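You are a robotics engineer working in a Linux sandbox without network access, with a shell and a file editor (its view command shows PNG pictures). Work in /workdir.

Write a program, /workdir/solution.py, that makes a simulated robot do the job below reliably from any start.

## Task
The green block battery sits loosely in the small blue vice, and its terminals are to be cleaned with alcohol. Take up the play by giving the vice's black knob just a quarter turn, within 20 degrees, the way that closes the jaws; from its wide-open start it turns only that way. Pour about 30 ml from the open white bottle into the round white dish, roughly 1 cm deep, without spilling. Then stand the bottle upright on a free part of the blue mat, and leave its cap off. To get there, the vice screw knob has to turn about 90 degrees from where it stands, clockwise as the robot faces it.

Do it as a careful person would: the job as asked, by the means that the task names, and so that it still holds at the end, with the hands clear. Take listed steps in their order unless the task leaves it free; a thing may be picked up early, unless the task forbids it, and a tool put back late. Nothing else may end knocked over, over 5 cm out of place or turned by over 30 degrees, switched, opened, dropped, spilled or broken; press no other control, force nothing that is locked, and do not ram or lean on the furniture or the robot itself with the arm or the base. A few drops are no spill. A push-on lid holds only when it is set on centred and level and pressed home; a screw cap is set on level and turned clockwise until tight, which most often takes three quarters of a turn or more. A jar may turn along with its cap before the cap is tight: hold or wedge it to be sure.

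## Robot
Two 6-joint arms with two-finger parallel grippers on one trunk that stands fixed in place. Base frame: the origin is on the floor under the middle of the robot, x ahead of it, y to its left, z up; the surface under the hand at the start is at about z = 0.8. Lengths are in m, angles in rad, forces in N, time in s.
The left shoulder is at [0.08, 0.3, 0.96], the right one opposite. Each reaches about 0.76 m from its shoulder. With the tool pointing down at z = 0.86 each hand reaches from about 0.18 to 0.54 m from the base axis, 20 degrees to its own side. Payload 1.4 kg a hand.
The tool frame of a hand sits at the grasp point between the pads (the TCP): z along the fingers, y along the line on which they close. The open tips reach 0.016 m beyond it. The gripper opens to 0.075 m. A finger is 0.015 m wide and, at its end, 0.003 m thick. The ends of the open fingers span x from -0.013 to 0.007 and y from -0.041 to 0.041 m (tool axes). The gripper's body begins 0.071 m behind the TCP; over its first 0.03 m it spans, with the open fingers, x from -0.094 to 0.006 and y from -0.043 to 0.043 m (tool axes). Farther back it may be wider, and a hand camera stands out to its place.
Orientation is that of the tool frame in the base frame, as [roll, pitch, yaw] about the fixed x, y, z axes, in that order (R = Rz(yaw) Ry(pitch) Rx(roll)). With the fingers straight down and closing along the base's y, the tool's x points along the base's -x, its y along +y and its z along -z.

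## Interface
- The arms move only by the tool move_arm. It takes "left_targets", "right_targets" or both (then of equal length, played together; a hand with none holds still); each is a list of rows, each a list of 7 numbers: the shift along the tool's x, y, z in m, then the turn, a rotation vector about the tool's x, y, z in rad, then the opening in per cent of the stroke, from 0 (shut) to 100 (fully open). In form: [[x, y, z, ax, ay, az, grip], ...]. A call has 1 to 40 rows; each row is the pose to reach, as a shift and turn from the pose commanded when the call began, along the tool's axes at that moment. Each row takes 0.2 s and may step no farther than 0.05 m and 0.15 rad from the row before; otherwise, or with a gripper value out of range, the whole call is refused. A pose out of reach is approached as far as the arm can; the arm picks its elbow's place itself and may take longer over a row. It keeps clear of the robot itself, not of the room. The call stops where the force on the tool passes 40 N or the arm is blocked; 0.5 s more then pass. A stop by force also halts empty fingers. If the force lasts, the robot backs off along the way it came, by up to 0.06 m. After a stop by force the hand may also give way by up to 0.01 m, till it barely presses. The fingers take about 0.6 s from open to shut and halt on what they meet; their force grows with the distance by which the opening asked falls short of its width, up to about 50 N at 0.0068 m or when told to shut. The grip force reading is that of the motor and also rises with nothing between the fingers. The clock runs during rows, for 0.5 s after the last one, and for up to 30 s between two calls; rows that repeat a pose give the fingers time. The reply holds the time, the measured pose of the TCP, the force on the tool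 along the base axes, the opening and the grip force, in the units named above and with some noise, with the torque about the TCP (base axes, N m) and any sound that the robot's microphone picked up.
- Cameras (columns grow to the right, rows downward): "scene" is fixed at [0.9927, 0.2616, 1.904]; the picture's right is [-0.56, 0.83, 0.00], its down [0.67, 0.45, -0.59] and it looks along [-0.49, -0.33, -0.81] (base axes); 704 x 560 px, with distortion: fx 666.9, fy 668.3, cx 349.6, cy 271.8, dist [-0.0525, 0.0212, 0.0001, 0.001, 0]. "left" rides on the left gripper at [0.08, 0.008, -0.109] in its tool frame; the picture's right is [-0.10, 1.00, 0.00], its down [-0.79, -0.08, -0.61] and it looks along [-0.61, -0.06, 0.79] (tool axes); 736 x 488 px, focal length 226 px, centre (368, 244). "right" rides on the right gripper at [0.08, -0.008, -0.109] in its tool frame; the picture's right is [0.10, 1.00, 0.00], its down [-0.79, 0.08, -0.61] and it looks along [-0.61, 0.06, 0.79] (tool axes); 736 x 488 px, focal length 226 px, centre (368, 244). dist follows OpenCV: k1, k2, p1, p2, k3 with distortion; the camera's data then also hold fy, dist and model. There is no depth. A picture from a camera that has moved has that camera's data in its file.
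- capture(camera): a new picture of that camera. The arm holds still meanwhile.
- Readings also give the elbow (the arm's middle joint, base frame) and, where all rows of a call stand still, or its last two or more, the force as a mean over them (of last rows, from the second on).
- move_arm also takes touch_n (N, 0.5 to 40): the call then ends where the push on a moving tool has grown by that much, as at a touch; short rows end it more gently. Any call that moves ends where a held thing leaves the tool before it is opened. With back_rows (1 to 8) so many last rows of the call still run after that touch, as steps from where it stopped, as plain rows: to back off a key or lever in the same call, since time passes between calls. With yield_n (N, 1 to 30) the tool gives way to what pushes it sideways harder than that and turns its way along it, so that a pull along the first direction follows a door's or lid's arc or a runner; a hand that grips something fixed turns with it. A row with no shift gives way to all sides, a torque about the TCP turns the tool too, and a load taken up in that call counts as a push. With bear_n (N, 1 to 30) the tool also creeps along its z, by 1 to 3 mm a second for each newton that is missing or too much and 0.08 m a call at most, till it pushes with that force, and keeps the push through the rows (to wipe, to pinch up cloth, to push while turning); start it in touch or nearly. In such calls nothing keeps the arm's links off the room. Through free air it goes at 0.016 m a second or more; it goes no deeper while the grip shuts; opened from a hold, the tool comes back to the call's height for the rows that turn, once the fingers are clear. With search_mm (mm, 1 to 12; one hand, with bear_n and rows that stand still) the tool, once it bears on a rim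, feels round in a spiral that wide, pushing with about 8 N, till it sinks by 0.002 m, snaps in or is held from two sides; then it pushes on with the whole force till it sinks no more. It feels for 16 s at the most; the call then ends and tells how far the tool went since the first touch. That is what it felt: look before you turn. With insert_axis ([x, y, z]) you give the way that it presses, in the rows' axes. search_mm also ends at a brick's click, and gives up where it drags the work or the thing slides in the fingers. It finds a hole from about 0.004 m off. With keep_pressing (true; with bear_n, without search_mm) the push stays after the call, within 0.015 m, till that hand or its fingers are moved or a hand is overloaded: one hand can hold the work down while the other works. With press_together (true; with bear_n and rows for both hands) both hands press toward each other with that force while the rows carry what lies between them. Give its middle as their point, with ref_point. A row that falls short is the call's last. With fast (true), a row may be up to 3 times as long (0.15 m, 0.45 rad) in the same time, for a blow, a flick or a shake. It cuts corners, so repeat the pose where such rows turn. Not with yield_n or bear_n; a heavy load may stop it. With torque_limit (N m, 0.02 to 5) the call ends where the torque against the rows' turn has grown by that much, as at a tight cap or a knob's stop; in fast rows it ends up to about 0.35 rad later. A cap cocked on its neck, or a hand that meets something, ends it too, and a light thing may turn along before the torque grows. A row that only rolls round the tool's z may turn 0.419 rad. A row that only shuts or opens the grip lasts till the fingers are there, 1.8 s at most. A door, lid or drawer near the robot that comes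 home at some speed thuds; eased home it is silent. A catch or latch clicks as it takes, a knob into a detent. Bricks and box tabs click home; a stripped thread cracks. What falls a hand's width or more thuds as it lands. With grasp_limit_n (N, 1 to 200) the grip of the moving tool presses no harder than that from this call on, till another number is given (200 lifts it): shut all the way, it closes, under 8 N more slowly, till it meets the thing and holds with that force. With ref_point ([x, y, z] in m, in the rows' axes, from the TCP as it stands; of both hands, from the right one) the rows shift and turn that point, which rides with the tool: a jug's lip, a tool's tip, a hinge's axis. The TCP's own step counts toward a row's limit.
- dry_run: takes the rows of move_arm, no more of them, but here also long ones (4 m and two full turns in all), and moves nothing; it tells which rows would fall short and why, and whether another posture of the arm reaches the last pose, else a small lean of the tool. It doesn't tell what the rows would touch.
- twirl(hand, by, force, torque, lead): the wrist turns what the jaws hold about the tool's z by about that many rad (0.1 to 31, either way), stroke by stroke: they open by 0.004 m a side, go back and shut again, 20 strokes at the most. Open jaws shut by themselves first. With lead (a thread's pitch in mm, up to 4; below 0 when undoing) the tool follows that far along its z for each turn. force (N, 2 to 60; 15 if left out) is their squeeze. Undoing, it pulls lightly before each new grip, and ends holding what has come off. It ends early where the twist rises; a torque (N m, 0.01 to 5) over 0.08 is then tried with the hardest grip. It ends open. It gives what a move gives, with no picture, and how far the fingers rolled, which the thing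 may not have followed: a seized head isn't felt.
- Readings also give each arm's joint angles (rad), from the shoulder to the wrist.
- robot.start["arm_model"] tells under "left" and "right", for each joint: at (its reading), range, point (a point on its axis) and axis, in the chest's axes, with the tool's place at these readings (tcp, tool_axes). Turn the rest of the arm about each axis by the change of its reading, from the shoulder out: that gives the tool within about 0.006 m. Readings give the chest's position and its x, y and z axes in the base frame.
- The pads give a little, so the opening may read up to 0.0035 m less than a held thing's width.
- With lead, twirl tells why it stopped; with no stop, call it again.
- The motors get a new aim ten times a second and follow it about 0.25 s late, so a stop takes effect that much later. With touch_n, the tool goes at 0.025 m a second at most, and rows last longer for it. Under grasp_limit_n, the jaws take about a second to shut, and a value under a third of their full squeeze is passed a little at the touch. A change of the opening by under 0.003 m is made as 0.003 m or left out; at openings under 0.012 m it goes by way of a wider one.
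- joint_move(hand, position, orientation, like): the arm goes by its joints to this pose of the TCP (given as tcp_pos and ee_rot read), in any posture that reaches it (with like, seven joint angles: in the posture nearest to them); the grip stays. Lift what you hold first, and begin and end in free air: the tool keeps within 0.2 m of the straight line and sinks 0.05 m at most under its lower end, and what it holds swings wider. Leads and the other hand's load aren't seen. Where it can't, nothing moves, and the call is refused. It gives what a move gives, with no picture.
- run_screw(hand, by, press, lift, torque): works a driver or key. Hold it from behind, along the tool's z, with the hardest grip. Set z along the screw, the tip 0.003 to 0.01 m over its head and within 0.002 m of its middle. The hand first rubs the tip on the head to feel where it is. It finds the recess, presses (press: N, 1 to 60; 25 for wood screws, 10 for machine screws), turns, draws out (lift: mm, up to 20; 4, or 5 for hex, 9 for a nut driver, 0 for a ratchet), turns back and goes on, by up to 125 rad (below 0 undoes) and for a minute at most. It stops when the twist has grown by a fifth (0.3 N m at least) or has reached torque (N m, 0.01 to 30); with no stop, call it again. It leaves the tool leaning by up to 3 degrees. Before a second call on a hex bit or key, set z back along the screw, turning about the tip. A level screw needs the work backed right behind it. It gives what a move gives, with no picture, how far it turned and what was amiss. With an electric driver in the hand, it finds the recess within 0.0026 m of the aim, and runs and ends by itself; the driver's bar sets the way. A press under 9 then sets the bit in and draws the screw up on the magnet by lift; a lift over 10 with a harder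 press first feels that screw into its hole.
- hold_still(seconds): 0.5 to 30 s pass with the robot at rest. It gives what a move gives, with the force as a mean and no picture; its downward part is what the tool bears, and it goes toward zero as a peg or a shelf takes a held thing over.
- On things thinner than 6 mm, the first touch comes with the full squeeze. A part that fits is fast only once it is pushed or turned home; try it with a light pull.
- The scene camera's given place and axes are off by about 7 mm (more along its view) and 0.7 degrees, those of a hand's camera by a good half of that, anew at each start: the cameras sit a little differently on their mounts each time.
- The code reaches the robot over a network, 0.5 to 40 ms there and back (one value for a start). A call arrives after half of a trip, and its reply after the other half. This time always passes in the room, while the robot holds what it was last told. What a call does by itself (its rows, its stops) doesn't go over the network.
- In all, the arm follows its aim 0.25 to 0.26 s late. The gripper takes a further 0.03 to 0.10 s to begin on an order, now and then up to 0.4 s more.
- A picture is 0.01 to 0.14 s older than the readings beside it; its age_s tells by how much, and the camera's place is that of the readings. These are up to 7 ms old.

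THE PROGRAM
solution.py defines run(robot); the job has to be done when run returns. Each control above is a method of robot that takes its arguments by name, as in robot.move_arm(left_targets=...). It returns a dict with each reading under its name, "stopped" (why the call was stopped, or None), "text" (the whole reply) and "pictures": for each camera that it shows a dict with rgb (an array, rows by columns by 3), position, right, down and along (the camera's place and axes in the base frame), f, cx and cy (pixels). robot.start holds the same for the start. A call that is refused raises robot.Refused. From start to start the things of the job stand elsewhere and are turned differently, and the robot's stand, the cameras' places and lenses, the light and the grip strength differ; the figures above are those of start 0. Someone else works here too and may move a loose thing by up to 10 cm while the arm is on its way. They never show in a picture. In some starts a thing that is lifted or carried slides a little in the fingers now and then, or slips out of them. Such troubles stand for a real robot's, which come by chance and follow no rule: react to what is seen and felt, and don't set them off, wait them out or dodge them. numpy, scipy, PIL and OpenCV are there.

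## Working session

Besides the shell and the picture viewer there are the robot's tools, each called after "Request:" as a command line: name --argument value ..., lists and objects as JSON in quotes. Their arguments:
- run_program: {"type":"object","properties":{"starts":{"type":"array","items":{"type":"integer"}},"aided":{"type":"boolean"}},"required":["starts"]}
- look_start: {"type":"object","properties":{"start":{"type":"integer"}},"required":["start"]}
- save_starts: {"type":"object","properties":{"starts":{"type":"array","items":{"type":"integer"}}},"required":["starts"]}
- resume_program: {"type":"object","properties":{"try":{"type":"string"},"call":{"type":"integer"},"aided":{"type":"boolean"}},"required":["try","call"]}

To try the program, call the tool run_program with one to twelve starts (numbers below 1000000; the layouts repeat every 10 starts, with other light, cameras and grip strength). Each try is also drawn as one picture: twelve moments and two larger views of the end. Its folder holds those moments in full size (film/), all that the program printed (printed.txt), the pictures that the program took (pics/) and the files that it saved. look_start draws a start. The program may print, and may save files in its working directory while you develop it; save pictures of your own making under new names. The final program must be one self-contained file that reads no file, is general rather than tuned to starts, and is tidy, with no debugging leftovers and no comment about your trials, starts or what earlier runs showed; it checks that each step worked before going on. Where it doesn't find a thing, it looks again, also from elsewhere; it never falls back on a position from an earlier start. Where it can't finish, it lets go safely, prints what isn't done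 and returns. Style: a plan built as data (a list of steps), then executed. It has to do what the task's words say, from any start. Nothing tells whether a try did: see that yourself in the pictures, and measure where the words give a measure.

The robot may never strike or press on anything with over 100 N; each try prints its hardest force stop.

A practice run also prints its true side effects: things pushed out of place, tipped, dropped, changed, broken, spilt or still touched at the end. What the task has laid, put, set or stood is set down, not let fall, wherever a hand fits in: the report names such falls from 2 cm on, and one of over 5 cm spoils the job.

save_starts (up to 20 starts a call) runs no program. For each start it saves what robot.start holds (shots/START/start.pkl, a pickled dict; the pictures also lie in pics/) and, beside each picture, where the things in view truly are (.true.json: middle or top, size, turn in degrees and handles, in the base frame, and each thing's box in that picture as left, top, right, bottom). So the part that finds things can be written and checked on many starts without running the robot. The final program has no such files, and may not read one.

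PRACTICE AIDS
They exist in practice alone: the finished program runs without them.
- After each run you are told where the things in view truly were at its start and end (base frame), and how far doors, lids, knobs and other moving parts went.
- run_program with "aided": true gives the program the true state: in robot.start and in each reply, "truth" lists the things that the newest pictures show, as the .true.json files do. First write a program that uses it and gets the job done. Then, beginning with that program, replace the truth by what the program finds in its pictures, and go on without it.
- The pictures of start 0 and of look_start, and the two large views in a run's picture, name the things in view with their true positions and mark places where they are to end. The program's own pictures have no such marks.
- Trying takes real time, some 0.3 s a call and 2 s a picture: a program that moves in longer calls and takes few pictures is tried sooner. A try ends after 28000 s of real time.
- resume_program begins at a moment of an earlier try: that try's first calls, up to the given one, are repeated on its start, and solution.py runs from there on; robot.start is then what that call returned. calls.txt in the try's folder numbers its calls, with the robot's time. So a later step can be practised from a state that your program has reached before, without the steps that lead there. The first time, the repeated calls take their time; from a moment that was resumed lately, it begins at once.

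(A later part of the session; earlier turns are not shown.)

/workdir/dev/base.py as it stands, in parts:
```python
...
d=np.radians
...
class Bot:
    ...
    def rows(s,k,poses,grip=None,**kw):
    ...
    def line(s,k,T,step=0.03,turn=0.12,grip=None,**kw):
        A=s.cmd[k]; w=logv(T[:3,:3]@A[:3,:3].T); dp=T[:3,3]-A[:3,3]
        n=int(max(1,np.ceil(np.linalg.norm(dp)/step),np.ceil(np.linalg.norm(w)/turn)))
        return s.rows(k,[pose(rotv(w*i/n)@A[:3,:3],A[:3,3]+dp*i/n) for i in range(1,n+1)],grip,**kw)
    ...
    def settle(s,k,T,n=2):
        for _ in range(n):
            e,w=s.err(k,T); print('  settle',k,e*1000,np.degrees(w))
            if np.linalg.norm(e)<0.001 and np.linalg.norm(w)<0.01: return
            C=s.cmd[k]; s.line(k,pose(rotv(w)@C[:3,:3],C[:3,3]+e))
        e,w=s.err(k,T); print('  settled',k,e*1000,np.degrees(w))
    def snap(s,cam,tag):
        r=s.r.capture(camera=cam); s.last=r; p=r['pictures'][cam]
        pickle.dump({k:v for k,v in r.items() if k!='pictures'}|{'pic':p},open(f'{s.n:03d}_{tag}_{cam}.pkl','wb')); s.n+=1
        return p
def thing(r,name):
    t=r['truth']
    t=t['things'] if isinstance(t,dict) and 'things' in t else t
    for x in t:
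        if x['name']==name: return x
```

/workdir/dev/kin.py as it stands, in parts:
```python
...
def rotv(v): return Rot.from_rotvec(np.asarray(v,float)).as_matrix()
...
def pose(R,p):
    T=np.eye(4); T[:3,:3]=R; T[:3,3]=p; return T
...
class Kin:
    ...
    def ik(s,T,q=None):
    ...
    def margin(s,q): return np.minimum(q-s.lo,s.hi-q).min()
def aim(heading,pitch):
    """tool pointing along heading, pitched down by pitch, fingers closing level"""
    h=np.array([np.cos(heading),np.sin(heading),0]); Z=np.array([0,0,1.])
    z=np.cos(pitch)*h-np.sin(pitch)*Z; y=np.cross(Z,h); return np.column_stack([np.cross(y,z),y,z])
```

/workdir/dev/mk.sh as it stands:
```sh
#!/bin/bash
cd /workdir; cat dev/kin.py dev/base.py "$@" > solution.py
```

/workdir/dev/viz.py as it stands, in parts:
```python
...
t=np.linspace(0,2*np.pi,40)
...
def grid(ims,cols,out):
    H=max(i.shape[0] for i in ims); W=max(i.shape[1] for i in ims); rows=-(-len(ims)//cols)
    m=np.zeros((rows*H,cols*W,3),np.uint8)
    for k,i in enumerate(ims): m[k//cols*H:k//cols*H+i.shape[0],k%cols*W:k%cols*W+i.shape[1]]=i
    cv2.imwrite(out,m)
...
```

View /tmp/o.png

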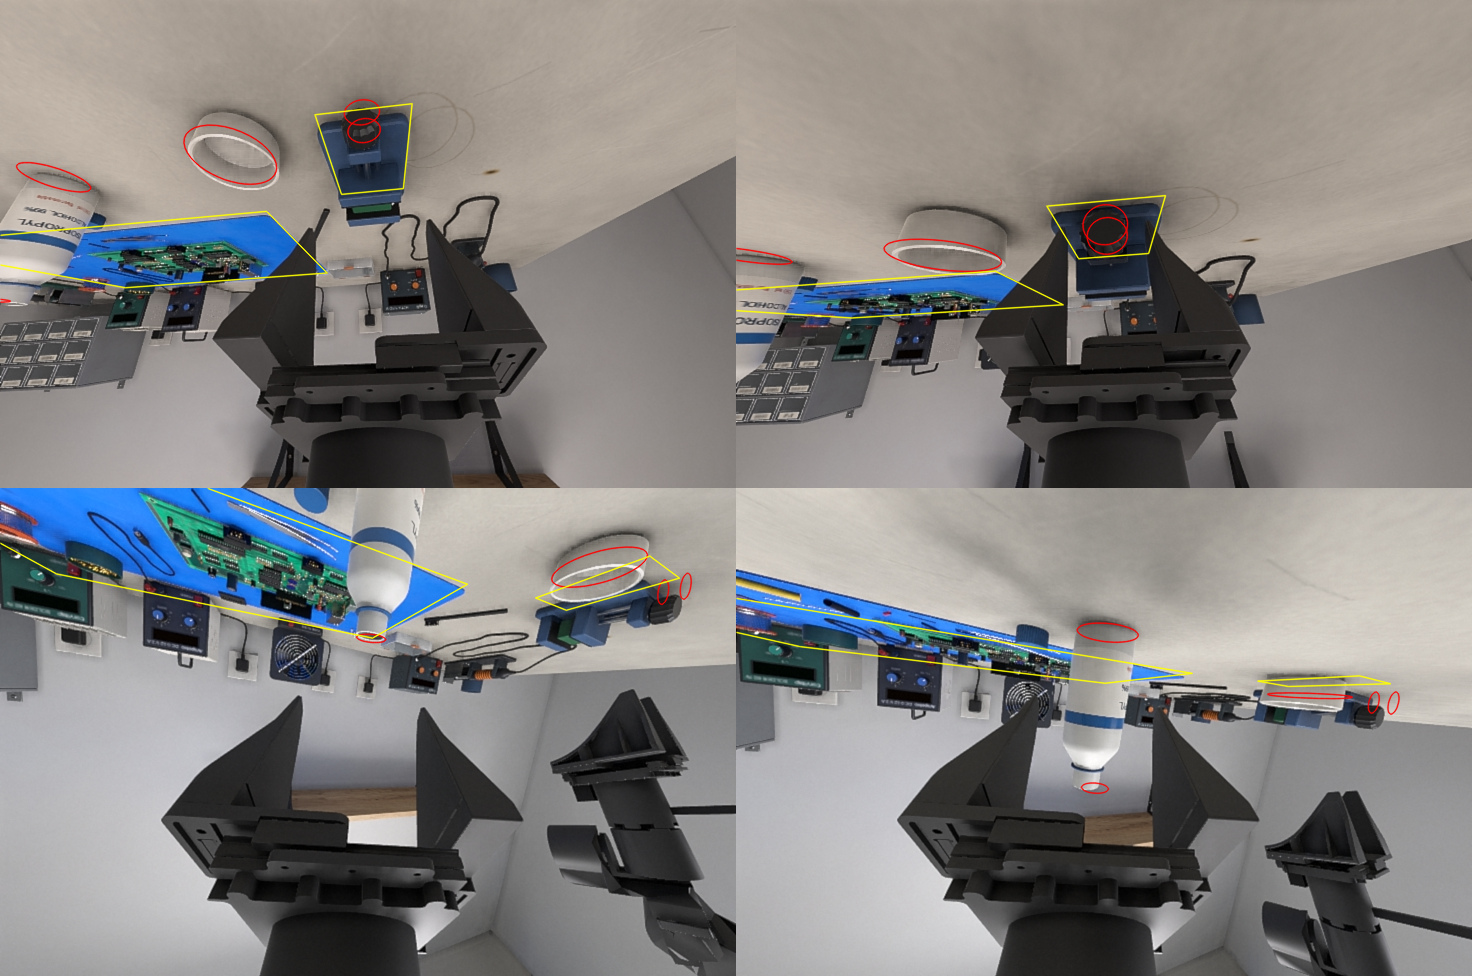

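```bash
cd /workdir; cat > /tmp/t.py <<'E'
import sys; sys.path.insert(0,'/workdir/dev')
from kin import *; import pickle
st=pickle.load(open('/workdir/shots/0/start.pkl','rb'))
K=Kin(st,'right'); L=Kin(st,'left'); d=np.radians
np.set_printoptions(precision=2,suppress=True,linewidth=200)
Z=np.array([0,0,1.])
def hv(a): return np.array([np.cos(a),np.sin(a),0])
def pourpose(psi,off,th,lip,p=d(30),gh=0.065):
    u=hv(psi+off); Q=rotv(np.cross(Z,u)*th)
    return pose(Q@aim(psi,p),np.array(lip)-Q@(0.011*u+(0.133-gh)*Z))
for D in [(0.534,-0.135),(0.384,0.11),(0.479,0.134),(0.524,0.048),(0.35,-0.05),(0.6,0.15)]:
    az=np.arctan2(D[1]+.3,D[0]-.06)
    for off in (90,70,50):
      for dp in (-45,-30,-15,0,15):
        q=None; m=[]
        for th in (0,30,60,80,100):
            q1=K.ik(pourpose(az+d(dp),d(off),d(th),[*D,0.88+0.07*max(0,np.cos(d(th)))]),q)
            m.append(None if q1 is None else float(round(K.margin(q1),2))); q=q1 if q1 is not None else q
        print(D,off,dp,m)
E
python3 /tmp/t.py
```

```text
(0.534, -0.135) 90 -45 [0.74, 0.49, 0.23, 0.05, None]
(0.534, -0.135) 90 -30 [0.98, 0.68, 0.4, 0.26, None]
(0.534, -0.135) 90 -15 [0.96, 0.95, 0.67, 0.39, None]
(0.534, -0.135) 90 0 [0.94, 0.92, 0.63, 0.27, None]
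(0.534, -0.135) 90 15 [0.99, 0.91, 0.56, 0.21, None]
(0.534, -0.135) 70 -45 [0.73, 0.62, 0.1, None, None]
(0.534, -0.135) 70 -30 [0.97, 0.75, 0.51, 0.36, None]
(0.534, -0.135) 70 -15 [0.94, 0.96, 0.64, 0.41, 0.2]
(0.534, -0.135) 70 0 [0.93, 1.03, 0.85, 0.61, 0.42]
(0.534, -0.135) 70 15 [0.98, 1.01, 0.99, 0.79, 0.39]
(0.534, -0.135) 50 -45 [0.72, 0.65, None, None, None]
(0.534, -0.135) 50 -30 [0.97, 0.88, 0.24, None, None]
(0.534, -0.135) 50 -15 [0.93, 1.04, 0.65, 0.16, None]
(0.534, -0.135) 50 0 [0.91, 1.17, 0.9, 0.67, 0.25]
(0.534, -0.135) 50 15 [0.96, 1.15, 1.05, 0.76, 0.48]
(0.384, 0.11) 90 -45 [0.74, 0.49, 0.23, 0.05, None]
(0.384, 0.11) 90 -30 [0.99, 0.69, 0.41, 0.27, None]
(0.384, 0.11) 90 -15 [1.06, 0.95, 0.68, 0.45, 0.02]
(0.384, 0.11) 90 0 [1.04, 1.02, 0.68, 0.33, None]
(0.384, 0.11) 90 15 [1.09, 1.01, 0.61, 0.27, None]
(0.384, 0.11) 70 -45 [0.74, 0.62, None, None, None]
(0.384, 0.11) 70 -30 [0.98, 0.76, 0.51, 0.33, None]
(0.384, 0.11) 70 -15 [1.04, 0.97, 0.64, 0.42, 0.21]
(0.384, 0.11) 70 0 [1.02, 1.13, 0.85, 0.62, 0.42]
(0.384, 0.11) 70 15 [1.08, 1.11, 1.09, 0.79, 0.38]
(0.384, 0.11) 50 -45 [0.73, 0.6, None, None, None]
(0.384, 0.11) 50 -30 [0.97, 0.88, 0.13, None, None]
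(0.384, 0.11) 50 -15 [1.03, 1.05, 0.59, 0.02, None]
(0.384, 0.11) 50 0 [1.01, 1.25, 0.9, 0.64, 0.15]
(0.384, 0.11) 50 15 [1.06, 1.25, 1.05, 0.76, 0.48]
(0.479, 0.134) 90 -45 [0.76, 0.51, 0.24, None, None]
(0.479, 0.134) 90 -30 [1.0, 0.71, 0.43, 0.31, 0.09]
(0.479, 0.134) 90 -15 [1.27, 0.97, 0.71, 0.6, 0.22]
(0.479, 0.134) 90 0 [1.33, 1.23, 0.89, 0.57, 0.27]
(0.479, 0.134) 90 15 [1.24, 1.2, 0.83, 0.52, 0.24]
(0.479, 0.134) 70 -45 [0.76, 0.35, None, None, None]
(0.479, 0.134) 70 -30 [1.0, 0.78, None, None, None]
(0.479, 0.134) 70 -15 [1.27, 0.98, 0.66, 0.44, 0.23]
(0.479, 0.134) 70 0 [1.32, 1.23, 0.87, 0.64, 0.45]
(0.479, 0.134) 70 15 [1.23, 1.33, 1.09, 0.77, 0.37]
(0.479, 0.134) 50 -45 [0.75, None, None, None, None]
(0.479, 0.134) 50 -30 [0.99, 0.71, None, None, None]
(0.479, 0.134) 50 -15 [1.26, 1.02, None, None, None]
(0.479, 0.134) 50 0 [1.31, 1.19, 0.64, None, None]
(0.479, 0.134) 50 15 [1.24, 1.25, 0.97, 0.77, 0.48]
(0.524, 0.048) 90 -45 [0.76, 0.5, 0.24, 0.06, None]
(0.524, 0.048) 90 -30 [1.0, 0.7, 0.43, 0.3, 0.08]
(0.524, 0.048) 90 -15 [1.27, 0.96, 0.7, 0.59, 0.22]
(0.524, 0.048) 90 0 [1.27, 1.17, 0.83, 0.5, 0.19]
(0.524, 0.048) 90 15 [1.23, 1.14, 0.76, 0.44, 0.16]
(0.524, 0.048) 70 -45 [0.75, 0.6, None, None, None]
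(0.524, 0.048) 70 -30 [0.99, 0.77, 0.52, None, None]
(0.524, 0.048) 70 -15 [1.27, 0.98, 0.65, 0.43, 0.22]
(0.524, 0.048) 70 0 [1.26, 1.22, 0.86, 0.64, 0.45]
(0.524, 0.048) 70 15 [1.23, 1.41, 1.09, 0.78, 0.38]
(0.524, 0.048) 50 -45 [0.75, 0.31, None, None, None]
(0.524, 0.048) 50 -30 [0.99, 0.81, None, None, None]
(0.524, 0.048) 50 -15 [1.26, 1.05, 0.25, None, None]
(0.524, 0.048) 50 0 [1.26, 1.25, 0.77, 0.29, None]
(0.524, 0.048) 50 15 [1.23, 1.32, 1.05, 0.77, 0.49]
(0.35, -0.05) 90 -45 [0.69, 0.45, 0.22, 0.09, None]
(0.35, -0.05) 90 -30 [0.54, 0.63, 0.33, 0.18, None]
(0.35, -0.05) 90 -15 [0.46, 0.49, 0.46, 0.07, None]
(0.35, -0.05) 90 0 [0.44, 0.41, 0.36, None, None]
(0.35, -0.05) 90 15 [0.49, 0.41, 0.3, None, None]
(0.35, -0.05) 70 -45 [0.68, 0.6, 0.36, None, None]
(0.35, -0.05) 70 -30 [0.53, 0.72, 0.5, 0.37, None]
(0.35, -0.05) 70 -15 [0.44, 0.62, 0.6, 0.38, 0.17]
(0.35, -0.05) 70 0 [0.43, 0.53, 0.58, 0.56, 0.34]
(0.35, -0.05) 70 15 [0.48, 0.51, 0.48, 0.45, 0.32]
(0.35, -0.05) 50 -45 [0.67, 0.77, 0.21, None, None]
(0.35, -0.05) 50 -30 [0.52, 0.85, 0.51, 0.12, None]
(0.35, -0.05) 50 -15 [0.44, 0.75, 0.8, 0.46, 0.02]
(0.35, -0.05) 50 0 [0.42, 0.66, 0.88, 0.66, 0.47]
(0.35, -0.05) 50 15 [0.46, 0.64, 0.77, 0.73, 0.46]
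(0.6, 0.15) 90 -45 [None, None, None, None, None]
(0.6, 0.15) 90 -30 [None, None, None, None, None]
(0.6, 0.15) 90 -15 [0.61, 0.44, 0.48, 0.47, None]
(0.6, 0.15) 90 0 [0.65, 0.72, 0.82, 0.7, 0.28]
(0.6, 0.15) 90 15 [0.44, 0.74, 0.86, 0.67, 0.31]
(0.6, 0.15) 70 -45 [None, None, None, None, None]
(0.6, 0.15) 70 -30 [None, None, None, None, None]
(0.6, 0.15) 70 -15 [0.67, None, None, None, None]
(0.6, 0.15) 70 0 [0.71, None, None, None, None]
(0.6, 0.15) 70 15 [0.54, 0.3, 0.39, 0.52, 0.36]
(0.6, 0.15) 50 -45 [None, None, None, None, None]
(0.6, 0.15) 50 -30 [None, None, None, None, None]
(0.6, 0.15) 50 -15 [0.71, None, None, None, None]
(0.6, 0.15) 50 0 [0.76, None, None, None, None]
(0.6, 0.15) 50 15 [0.62, None, None, None, None]
```

```bash
cd /workdir; cat >> dev/base.py <<'E'
Z=np.array([0,0,1.])
def hv(a): return np.array([np.cos(a),np.sin(a),0])
def pourpose(psi,off,th,lip,p=d(30),gh=0.065,deep=0.008):
    u=hv(psi+off); Q=rotv(np.cross(Z,u)*th)
    return pose(Q@aim(psi,p),np.array(lip)-Q@(0.011*u+(0.133-gh)*Z-deep*hv(psi)))
def campose(R,c,side='left'):
    return pose(R,np.array(c)-R@np.array([0.08,0.008 if side=='left' else -0.008,-0.109]))
E
cat > dev/exp2.py <<'E'
def run(robot):
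    b=Bot(robot)
    D=np.array(thing(robot.start,'solvent dish')['centre']); D[2]=0.8
    B=np.array(thing(robot.start,'alcohol bottle')['centre']); az=np.arctan2(B[1]+.3,B[0]-.06)
    b.line('left',pose(b.cmd['left'][:3,:3],b.cmd['left'][:3,3]+[0,0,0.08]))
    T=campose(aim(d(0),d(65)),D+[-0.05,0.10,0.16]); b.line('left',T); b.settle('left',T)
    b.line('right',pose(b.cmd['right'][:3,:3],b.cmd['right'][:3,3]+[0,0,0.08]))
    h=hv(az)
    T=pose(aim(az,d(30)),np.r_[B[:2],0.95]-0.07*h); b.line('right',T)
    T=pose(aim(az,d(30)),np.r_[B[:2],0.865]-0.06*h); b.line('right',T); b.settle('right',T)
    T=pose(aim(az,d(30)),np.r_[B[:2],0.865]+0.008*h); b.line('right',T,step=0.015); b.settle('right',T); b.snap('right','around')
    b.rows('right',[b.cmd['right']]*6,grip=0,grasp_limit_n=25); print(b.last['text']); b.snap('right','held'); print(thing(b.last,'alcohol bottle'))
    b.line('right',pose(b.cmd['right'][:3,:3],b.cmd['right'][:3,3]+[0,0,0.04]),step=0.01); b.snap('right','lifted'); print(thing(b.last,'alcohol bottle'))
    psi=np.arctan2(D[1]+.3,D[0]-.06)+d(8); off=d(70); u=hv(psi+off)
    def P(th):
        low=0.133*np.cos(th)+0.014*np.sin(th)
        return pourpose(psi,off,th,D-0.012*u+Z*max(0.075,low+0.04))
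    b.line('right',P(0),step=0.02); b.rows('right',[P(d(a)) for a in range(3,49,3)]); b.settle('right',P(d(48)))
    bias=b.cmd['right'][:3,3]-P(d(48))[:3,3]
    b.snap('scene','p48')
    for a in range(48,92,3):
        Ts=[P(d(a-2)),P(d(a-1)),P(d(a))] if a>48 else [P(d(a))]
        for T in Ts: T[:3,3]+=bias
        b.rows('right',Ts); b.snap('left',f'p{a}')
        print(a,b.last['time_s'],thing(b.last,'alcohol bottle'),thing(b.last,'solvent dish'))
    b.snap('right','end'); b.snap('scene','end')
    b.rows('right',[P(d(a)) for a in range(87,-1,-4)]); b.snap('left','after')
E
dev/mk.sh dev/exp2.py
```

```text
(no output)
```

Request:
run_program --starts '[5]' --aided true

```text
start 5: the program crashed; ended at 27 s after 23 calls; force stops 0; side effects: alcohol bottle tipped; alcohol bottle is still touched; picture: runs/003_start5/film.png
truly, at the start (base frame, m): vice screw knob middle [0.439, 0.2, 0.828], turned to -0.0 degrees (shut 0.0, open 2340.0); alcohol bottle middle [0.491, -0.148, 0.866], turned -167.0 degrees; solvent dish middle [0.461, 0.083, 0.815], turned -29.0 degrees; blue bench mat middle [0.775, -0.28, 0.801], turned -90.0 degrees; vice jaw middle [0.505, 0.2, 0.833], slid to 0.0 (shut 0.0, open 0.026); small vice middle [0.51, 0.2, 0.826], turned -90.0 degrees; block battery middle [0.528, 0.202, 0.834], turned 107.0 degrees; lid middle [0.55, -0.2, 0.808], turned -90.0 degrees; curved tweezers middle [0.623, -0.216, 0.803], turned -90.0 degrees; tweezers leaf middle [0.623, -0.216, 0.807], turned to 5.0 degrees (shut 5.0, open 0.0); thin heat-shrink sleeve middle [0.638, -0.302, 0.803], turned -70.0 degrees; wide heat-shrink sleeve middle [0.618, -0.41, 0.805], turned -25.0 degrees; wide heat-shrink sleeve middle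 [0.634, -0.372, 0.805], turned -80.0 degrees; processor chip middle [0.7, -0.292, 0.811], turned -90.0 degrees; solid-core audio wire middle [0.681, -0.422, 0.803], turned -90.0 degrees; bus buffer chip middle [0.729, -0.23, 0.811], turned -90.0 degrees
truly, at the end (base frame, m): vice screw knob middle [0.439, 0.2, 0.828], turned to -0.0 degrees (shut 0.0, open 2340.0); alcohol bottle middle [0.498, 0.021, 0.905], turned -140.0 degrees; solvent dish middle [0.461, 0.088, 0.815], turned -28.0 degrees; blue bench mat middle [0.775, -0.28, 0.801], turned -90.0 degrees; block battery middle [0.528, 0.202, 0.834], turned 107.0 degrees; vice jaw middle [0.505, 0.2, 0.833], slid to 0.0 (shut 0.0, open 0.026); small vice middle [0.51, 0.2, 0.826], turned -90.0 degrees; flux brush middle [0.659, 0.095, 0.807], turned -28.0 degrees; lid middle [0.55, -0.2, 0.808], turned -90.0 degrees; wand cable middle [0.748, 0.289, 0.807]; video chip middle [0.709, -0.128, 0.811], turned -90.0 degrees; tweezers leaf middle [0.623, -0.216, 0.807], turned to 5.0 degrees (shut 5.0, open 0.0); curved tweezers middle [0.623, -0.216, 0.803], turned -90.0 degrees; upright blue capacitor middle [0.763, -0.139, 0.824], turned to -0.0 degrees (shut 0.0, open 68.0); wide heat-shrink tubing middle [0.851, 0.12, 0.806], turned 1.0 degrees; phase trimmer wheel middle [0.736, -0.2, 0.81], turned to -0.0 degrees (shut -130.0, open 130.0)
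truly, parts that move: vice screw knob turns from 0 (shut) to 2340 (open) degrees: -0 at the start, -0 to -0 on the way, -0 at the end; vice jaw slides from 0 (shut) to 26 (open) mm: 0 at the start, 0 to 0 on the way, 0 at the end; tweezers leaf turns from 5 (shut) to 0 (open) degrees: 5 at the start, 5 to 5 on the way, 5 at the end; phase trimmer wheel turns from -130 (shut) to 130 (open) degrees: -0 at the start, -0 to -0 on the way, -0 at the end; upright blue capacitor turns from 0 (shut) to 68 (open) degrees: -0 at the start, -0 to -0 on the way, -0 at the end
  settle left [ 2.27   -1.8    -2.3781] [-0.0215 -0.1909  0.196 ]
  settle left [-0.43   -0.7     0.5219] [-0.0827 -0.1909 -0.0618]
  settle right [-0.5843  2.6445 -3.4   ] [-0.2788  0.3155  0.0919]
  settle right [ 0.1157 -0.4555  2.2   ] [ 0.143   0.1606 -0.0476]
  settled right [1.7157 0.2445 4.2   ] [ 0.3672 -0.5504  0.0163]
  settle right [ 1.1446  0.5607 -0.7   ] [0.0203 0.4206 0.1897]
  settle right [-0.6554 -1.4393 -0.3   ] [-0.1719 -0.2548 -0.3998]
  settled right [-1.6554 -1.3393 -1.6   ] [-0.2498  0.1432 -0.1867]
time_s: 16.4
left_tcp_pos: [0.5304, 0.1752, 0.8951]
left_ee_rot: [-3.142, 0.434, 3.14]
left_ft_force: [-3.8, 2.5, 0.1]
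left_mean force: [-4.48, 1.81, -0.36]
left_ft_torque: [0.0, 0.02, -0.02]
left_grip_width: 0.075
left_gripper_force: 0.0
left_joint angles: [0.276, 0.644, 0.0, 1.323, 0.756, 1.686, 0.251]
left_elbow: [0.2321, 0.2509, 1.1709]
right_tcp_pos: [0.5007, -0.145, 0.8667]
right_ee_rot: [-3.141, 1.051, -2.804]
right_ft_force: [0.1, 0.6, 1.1]
right_mean force: [0.15, 0.28, 0.5]
right_ft_torque: [-0.04, 0.09, -0.04]
right_grip_width: 0.048
right_gripper_force: 20.9
right_joint angles: [0.339, 0.342, 0.0, 2.29, -0.541, 1.573, 0.002]
right_elbow: [0.162, -0.2641, 1.2091]
right joints allow a turn about the tool's z of: [2.094, -2.094]
chest position: [0.0, -0.0001, 0.9598]
chest axes: [[1.0, 0.0, 0.0], [0.0, 1.0, 0.0], [0.0, 0.0, 1.0]]
{'name': 'alcohol bottle', 'centre': [0.491, -0.149, 0.867], 'size': [0.05, 0.05, 0.133], 'yaw': -168.0, 'tilt': 1, 'foot_top_z': [0.8, 0.934]}
{'name': 'alcohol bottle', 'centre': [0.481, -0.152, 0.887], 'size': [0.05, 0.05, 0.133], 'yaw': -168.0, 'tilt': 4, 'foot_top_z': [0.818, 0.955]}
  settle right [5.2471 4.1299 8.3387] [ 0.4642 -2.1012 -0.1745]
  settle right [0.2471 0.7299 1.9387] [ 0.0831 -0.0487  0.1661]
  settled right [-1.1529 -0.7701 -1.0613] [-0.088   0.2583  0.2072]
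Traceback (most recent call last):
  File "solution.py", line 115, in run
    print(a,b.last['time_s'],thing(b.last,'alcohol bottle'),thing(b.last,'solvent dish'))
            ~~~~~~^^^^^^^^^^
KeyError: 'time_s'
```

```bash
cd /workdir/runs/003_start5; ls *.pkl; python3 -c "
import pickle,glob
for f in sorted(glob.glob('*.pkl')):
    r=pickle.load(open(f,'rb')); print(f,list(r.keys())[:6],[ (t['name'],t['centre'],t['tilt']) for t in r['truth'] if t['name'] in('solvent dish','alcohol bottle')])
"; python3 ../../dev/viz.py 000*.pkl 002*.pkl 003*.pkl 004*.pkl
```

```text
000_around_right.pkl
001_held_right.pkl
002_lifted_right.pkl
003_p48_scene.pkl
004_p48_left.pkl
000_around_right.pkl ['stopped', 'text', 'taken', 'truth', 'pic'] [('alcohol bottle', [0.491, -0.148, 0.866], 0), ('solvent dish', [0.461, 0.083, 0.815], 0)]
001_held_right.pkl ['stopped', 'text', 'taken', 'truth', 'pic'] [('alcohol bottle', [0.491, -0.149, 0.867], 1), ('solvent dish', [0.461, 0.083, 0.815], 0)]
002_lifted_right.pkl ['stopped', 'text', 'taken', 'truth', 'pic'] [('alcohol bottle', [0.481, -0.152, 0.887], 4), ('solvent dish', [0.461, 0.083, 0.815], 0)]
003_p48_scene.pkl ['stopped', 'text', 'taken', 'truth', 'pic'] [('alcohol bottle', [0.499, 0.021, 0.902], 51), ('solvent dish', [0.461, 0.088, 0.815], 0)]
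004_p48_left.pkl ['stopped', 'text', 'taken', 'truth', 'pic'] [('alcohol bottle', [0.498, 0.021, 0.905], 51), ('solvent dish', [0.461, 0.088, 0.815], 0)]
```

View /tmp/o.png

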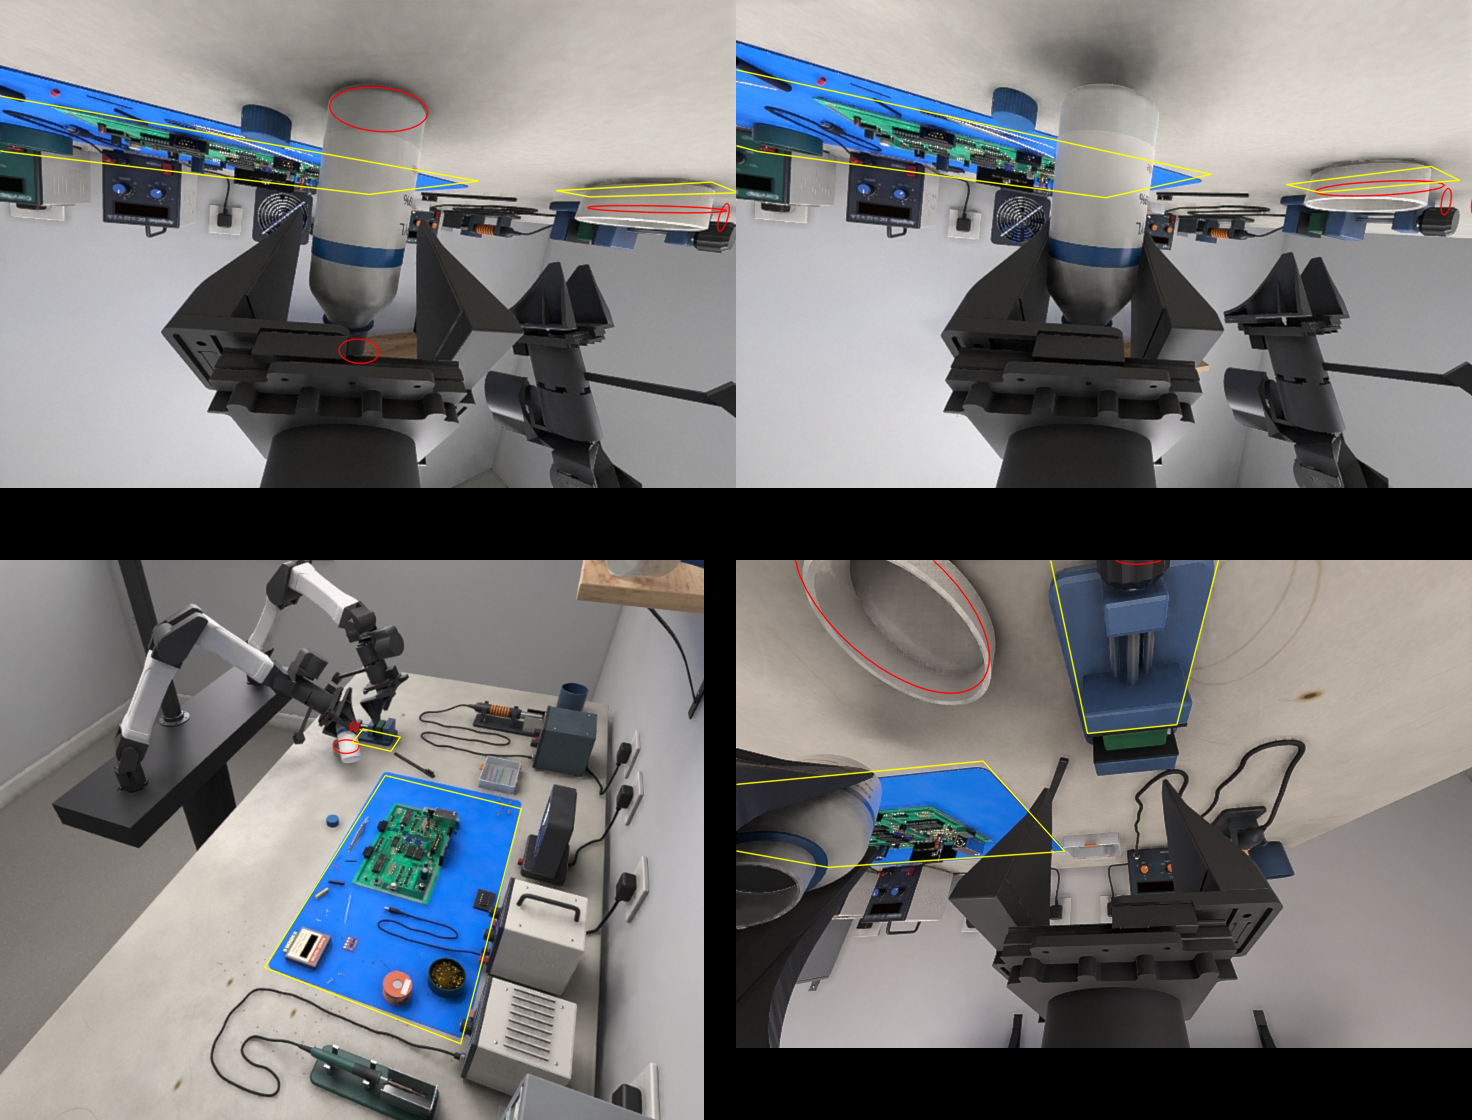

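```bash
cd /workdir; python3 - <<'E'
s=open('dev/base.py').read()
s=s.replace("r=s.r.capture(camera=cam); s.last=r; p=r['pictures'][cam]","r=s.r.capture(camera=cam); s.last={**s.last,**r}; r=s.last; p=r['pictures'][cam]")
open('dev/base.py','w').write(s)
s=open('dev/exp2.py').read()
s=s.replace("T=campose(aim(d(0),d(65)),D+[-0.05,0.10,0.16]); b.line('left',T);","T=campose(aim(d(-25),d(55)),D+0.15*hv(d(125))+0.15*Z); b.line('left',T,grip=0);")
s=s.replace("[0,0,0.04]),step=0.01)","[0,0,0.07]),step=0.01)")
s=s.replace("b.line('right',P(0),step=0.02); b.rows('right',[P(d(a)) for a in range(3,49,3)])","up=lambda T:pose(T[:3,:3],T[:3,3]+0.025*Z)\n    b.line('right',up(P(0)),step=0.02); b.rows('right',[up(P(d(a))) for a in range(3,49,3)])")
open('dev/exp2.py','w').write(s)
E
dev/mk.sh dev/exp2.py
```

```text
(no output)
```

Request:
run_program --starts '[5]' --aided true

```text
start 5: the program ran to its end; ended at 49 s after 55 calls; force stops 0; side effects: alcohol bottle is still touched; picture: runs/004_start5/film.png
truly, at the start (base frame, m): vice screw knob middle [0.439, 0.2, 0.828], turned to -0.0 degrees (shut 0.0, open 2340.0); alcohol bottle middle [0.491, -0.148, 0.866], turned -167.0 degrees; solvent dish middle [0.461, 0.083, 0.815], turned -29.0 degrees; blue bench mat middle [0.775, -0.28, 0.801], turned -90.0 degrees; vice jaw middle [0.505, 0.2, 0.833], slid to 0.0 (shut 0.0, open 0.026); small vice middle [0.51, 0.2, 0.826], turned -90.0 degrees; block battery middle [0.528, 0.202, 0.834], turned 107.0 degrees; lid middle [0.55, -0.2, 0.808], turned -90.0 degrees; curved tweezers middle [0.623, -0.216, 0.803], turned -90.0 degrees; tweezers leaf middle [0.623, -0.216, 0.807], turned to 5.0 degrees (shut 5.0, open 0.0); thin heat-shrink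 sleeve middle [0.638, -0.302, 0.803], turned -70.0 degrees; wide heat-shrink sleeve middle [0.618, -0.41, 0.805], turned -25.0 degrees; wide heat-shrink sleeve middle [0.634, -0.372, 0.805], turned -80.0 degrees; processor chip middle [0.7, -0.292, 0.811], turned -90.0 degrees; solid-core audio wire middle [0.681, -0.422, 0.803], turned -90.0 degrees; bus buffer chip middle [0.729, -0.23, 0.811], turned -90.0 degrees
truly, at the end (base frame, m): vice screw knob middle [0.439, 0.2, 0.828], turned to -0.0 degrees (shut 0.0, open 2340.0); alcohol bottle middle [0.474, 0.059, 0.893], turned -140.0 degrees; solvent dish middle [0.448, 0.104, 0.815], turned -27.0 degrees; blue bench mat middle [0.775, -0.28, 0.801], turned -90.0 degrees; vice jaw middle [0.505, 0.2, 0.833], slid to 0.0 (shut 0.0, open 0.026); block battery middle [0.528, 0.202, 0.834], turned 107.0 degrees; small vice middle [0.51, 0.2, 0.826], turned -90.0 degrees; flux brush middle [0.659, 0.095, 0.807], turned -28.0 degrees; lid middle [0.55, -0.2, 0.808], turned -90.0 degrees; video chip middle [0.709, -0.128, 0.811], turned -90.0 degrees; wand cable middle [0.748, 0.289, 0.807]; tweezers leaf middle [0.623, -0.216, 0.807], turned to 5.0 degrees (shut 5.0, open 0.0); curved tweezers middle [0.623, -0.216, 0.803], turned -90.0 degrees; phase trimmer wheel middle [0.736, -0.2, 0.81], turned to -0.0 degrees (shut -130.0, open 130.0); wide heat-shrink tubing middle [0.851, 0.12, 0.806], turned 1.0 degrees; medium heat-shrink tubing middle [0.864, 0.116, 0.805], turned 2.0 degrees
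truly, parts that move: vice screw knob turns from 0 (shut) to 2340 (open) degrees: -0 at the start, -0 to -0 on the way, -0 at the end; vice jaw slides from 0 (shut) to 26 (open) mm: 0 at the start, 0 to 0 on the way, 0 at the end; tweezers leaf turns from 5 (shut) to 0 (open) degrees: 5 at the start, 5 to 5 on the way, 5 at the end; phase trimmer wheel turns from -130 (shut) to 130 (open) degrees: -0 at the start, -0 to -0 on the way, -0 at the end; upright blue capacitor turns from 0 (shut) to 68 (open) degrees: -0 at the start, -0 to -0 on the way, -0 at the end; hue trimmer wheel turns from -130 (shut) to 130 (open) degrees: -0 at the start, -0 to -0 on the way, -0 at the end
: [0.836, 0.941]} {'name': 'solvent dish', 'centre': [0.461, 0.083, 0.815], 'size': [0.072, 0.07, 0.03], 'yaw': -29.0, 'tilt': 0, 'foot_top_z': [0.8, 0.83]}
69 35.8 {'name': 'alcohol bottle', 'centre': [0.506, 0.017, 0.887], 'size': [0.05, 0.05, 0.133], 'yaw': -143.0, 'tilt': 70, 'foot_top_z': [0.837, 0.938]} {'name': 'solvent dish', 'centre': [0.461, 0.083, 0.815], 'size': [0.072, 0.07, 0.03], 'yaw': -29.0, 'tilt': 0, 'foot_top_z': [0.8, 0.83]}
72 37.0 {'name': 'alcohol bottle', 'centre': [0.507, 0.016, 0.884], 'size': [0.05, 0.05, 0.133], 'yaw': -144.0, 'tilt': 74, 'foot_top_z': [0.838, 0.931]} {'name': 'solvent dish', 'centre': [0.461, 0.083, 0.815], 'size': [0.072, 0.07, 0.03], 'yaw': -29.0, 'tilt': 0, 'foot_top_z': [0.8, 0.83]}
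75 38.2 {'name': 'alcohol bottle', 'centre': [0.507, 0.016, 0.882], 'size': [0.05, 0.05, 0.133], 'yaw': -145.0, 'tilt': 76, 'foot_top_z': [0.837, 0.926]} {'name': 'solvent dish', 'centre': [0.461, 0.083, 0.815], 'size': [0.072, 0.07, 0.03], 'yaw': -29.0, 'tilt': 0, 'foot_top_z': [0.8, 0.83]}
78 39.3 {'name': 'alcohol bottle', 'centre': [0.508, 0.016, 0.88], 'size': [0.05, 0.05, 0.133], 'yaw': -145.0, 'tilt': 79, 'foot_top_z': [0.838, 0.921]} {'name': 'solvent dish', 'centre': [0.461, 0.083, 0.815], 'size': [0.072, 0.07, 0.03], 'yaw': -29.0, 'tilt': 0, 'foot_top_z': [0.8, 0.83]}
81 40.5 {'name': 'alcohol bottle', 'centre': [0.508, 0.016, 0.877], 'size': [0.05, 0.05, 0.133], 'yaw': -145.0, 'tilt': 82, 'foot_top_z': [0.839, 0.915]} {'name': 'solvent dish', 'centre': [0.461, 0.083, 0.815], 'size': [0.072, 0.07, 0.03], 'yaw': -29.0, 'tilt': 0, 'foot_top_z': [0.8, 0.83]}
84 41.6 {'name': 'alcohol bottle', 'centre': [0.508, 0.016, 0.878], 'size': [0.05, 0.05, 0.133], 'yaw': -144.0, 'tilt': 86, 'foot_top_z': [0.845, 0.912]} {'name': 'solvent dish', 'centre': [0.461, 0.083, 0.815], 'size': [0.072, 0.07, 0.03], 'yaw': -29.0, 'tilt': 0, 'foot_top_z': [0.8, 0.83]}
87 42.8 {'name': 'alcohol bottle', 'centre': [0.509, 0.016, 0.884], 'size': [0.05, 0.05, 0.133], 'yaw': -145.0, 'tilt': 89, 'foot_top_z': [0.854, 0.914]} {'name': 'solvent dish', 'centre': [0.461, 0.083, 0.815], 'size': [0.072, 0.07, 0.03], 'yaw': -29.0, 'tilt': 0, 'foot_top_z': [0.8, 0.83]}
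90 44.0 {'name': 'alcohol bottle', 'centre': [0.509, 0.016, 0.886], 'size': [0.05, 0.05, 0.133], 'yaw': -145.0, 'tilt': 92, 'foot_top_z': [0.856, 0.917]} {'name': 'solvent dish', 'centre': [0.461, 0.083, 0.815], 'size': [0.072, 0.07, 0.03], 'yaw': -29.0, 'tilt': 0, 'foot_top_z': [0.8, 0.83]}
```

```bash
cd /workdir/runs/004_start5; ls *.pkl | tr '\n' ' '; python3 - <<'E'
import sys; sys.path.insert(0,'/workdir/dev')
from viz import *
fs=sorted(glob.glob('*_p*_left.pkl'))
ims=[pickle.load(open(f,'rb'))['pic']['rgb'][:,:,::-1] for f in fs]
grid([ims[i] for i in (0,6,10,14)],2,'/tmp/o.png')
E
```

```text
000_around_right.pkl 001_held_right.pkl 002_lifted_right.pkl 003_p48_scene.pkl 004_p48_left.pkl 005_p51_left.pkl 006_p54_left.pkl 007_p57_left.pkl 008_p60_left.pkl 009_p63_left.pkl 010_p66_left.pkl 011_p69_left.pkl 012_p72_left.pkl 013_p75_left.pkl 014_p78_left.pkl 015_p81_left.pkl 016_p84_left.pkl 017_p87_left.pkl 018_p90_left.pkl 019_end_right.pkl 020_end_scene.pkl 021_after_left.pkl 
```

View /tmp/o.png

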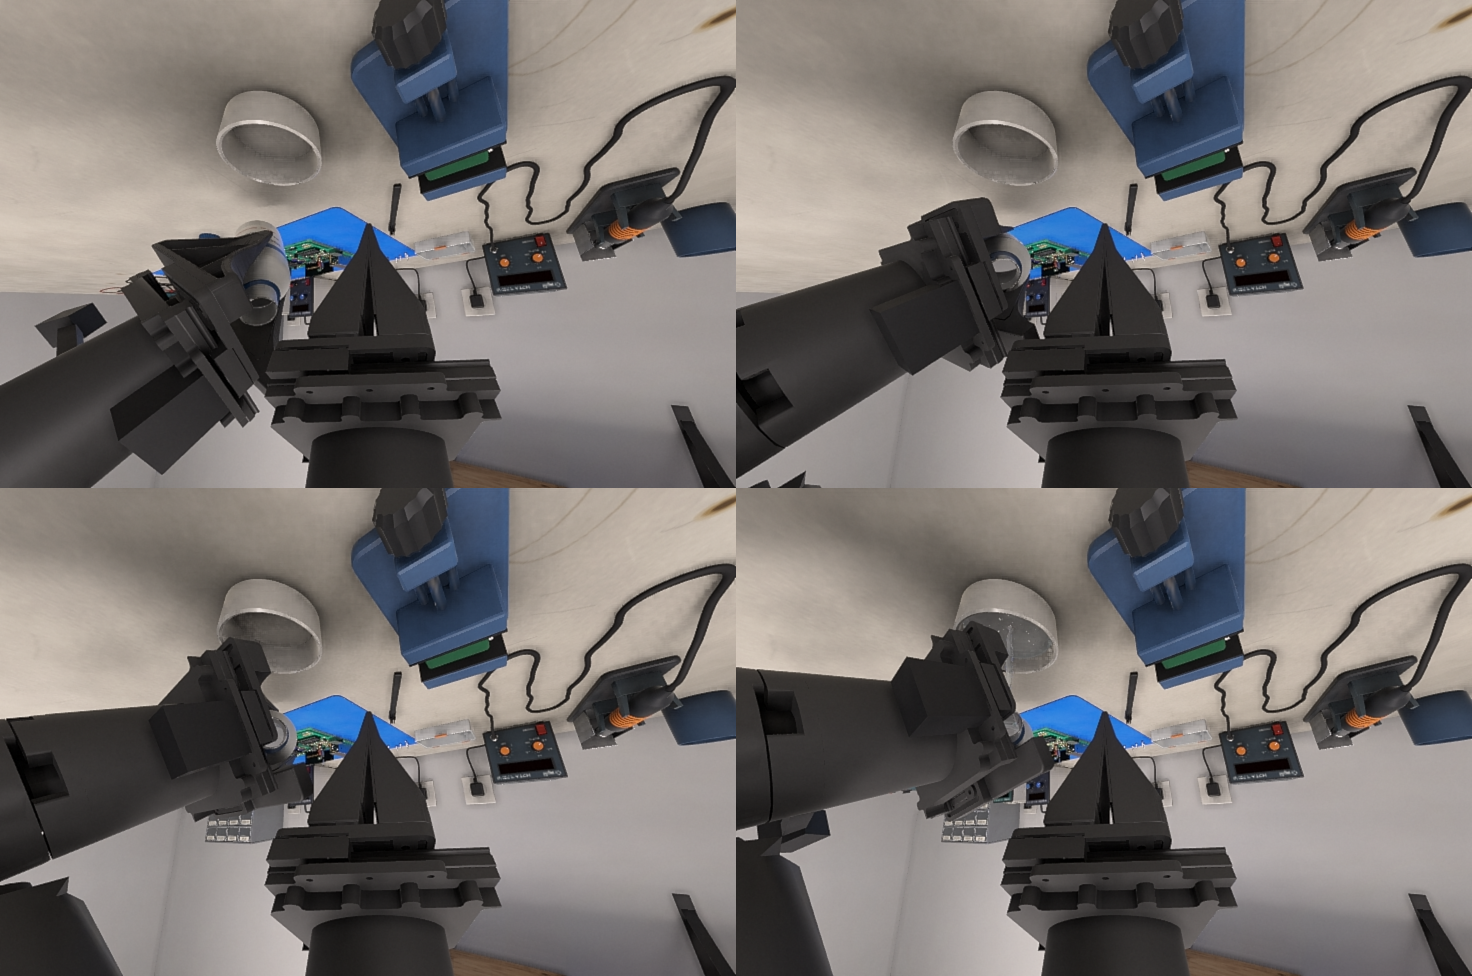

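```bash
cd /workdir/runs/004_start5; python3 - <<'E'
import sys; sys.path.insert(0,'/workdir/dev')
from viz import *
fs=sorted(glob.glob('*_p*_left.pkl'))+['021_after_left.pkl']
ims=[pickle.load(open(f,'rb'))['pic']['rgb'][:,:,::-1] for f in fs]
grid([cv2.resize(ims[i][80:300,200:340],None,fx=2.6,fy=2.6,interpolation=cv2.INTER_CUBIC) for i in (7,8,9,10,11,12,13,14)],4,'/tmp/o.png')
grid([pickle.load(open(f,'rb'))['pic']['rgb'][:,:,::-1] for f in ['019_end_right.pkl','020_end_scene.pkl','021_after_left.pkl']],2,'/tmp/o2.png')
E
```

```text
(no output)
```

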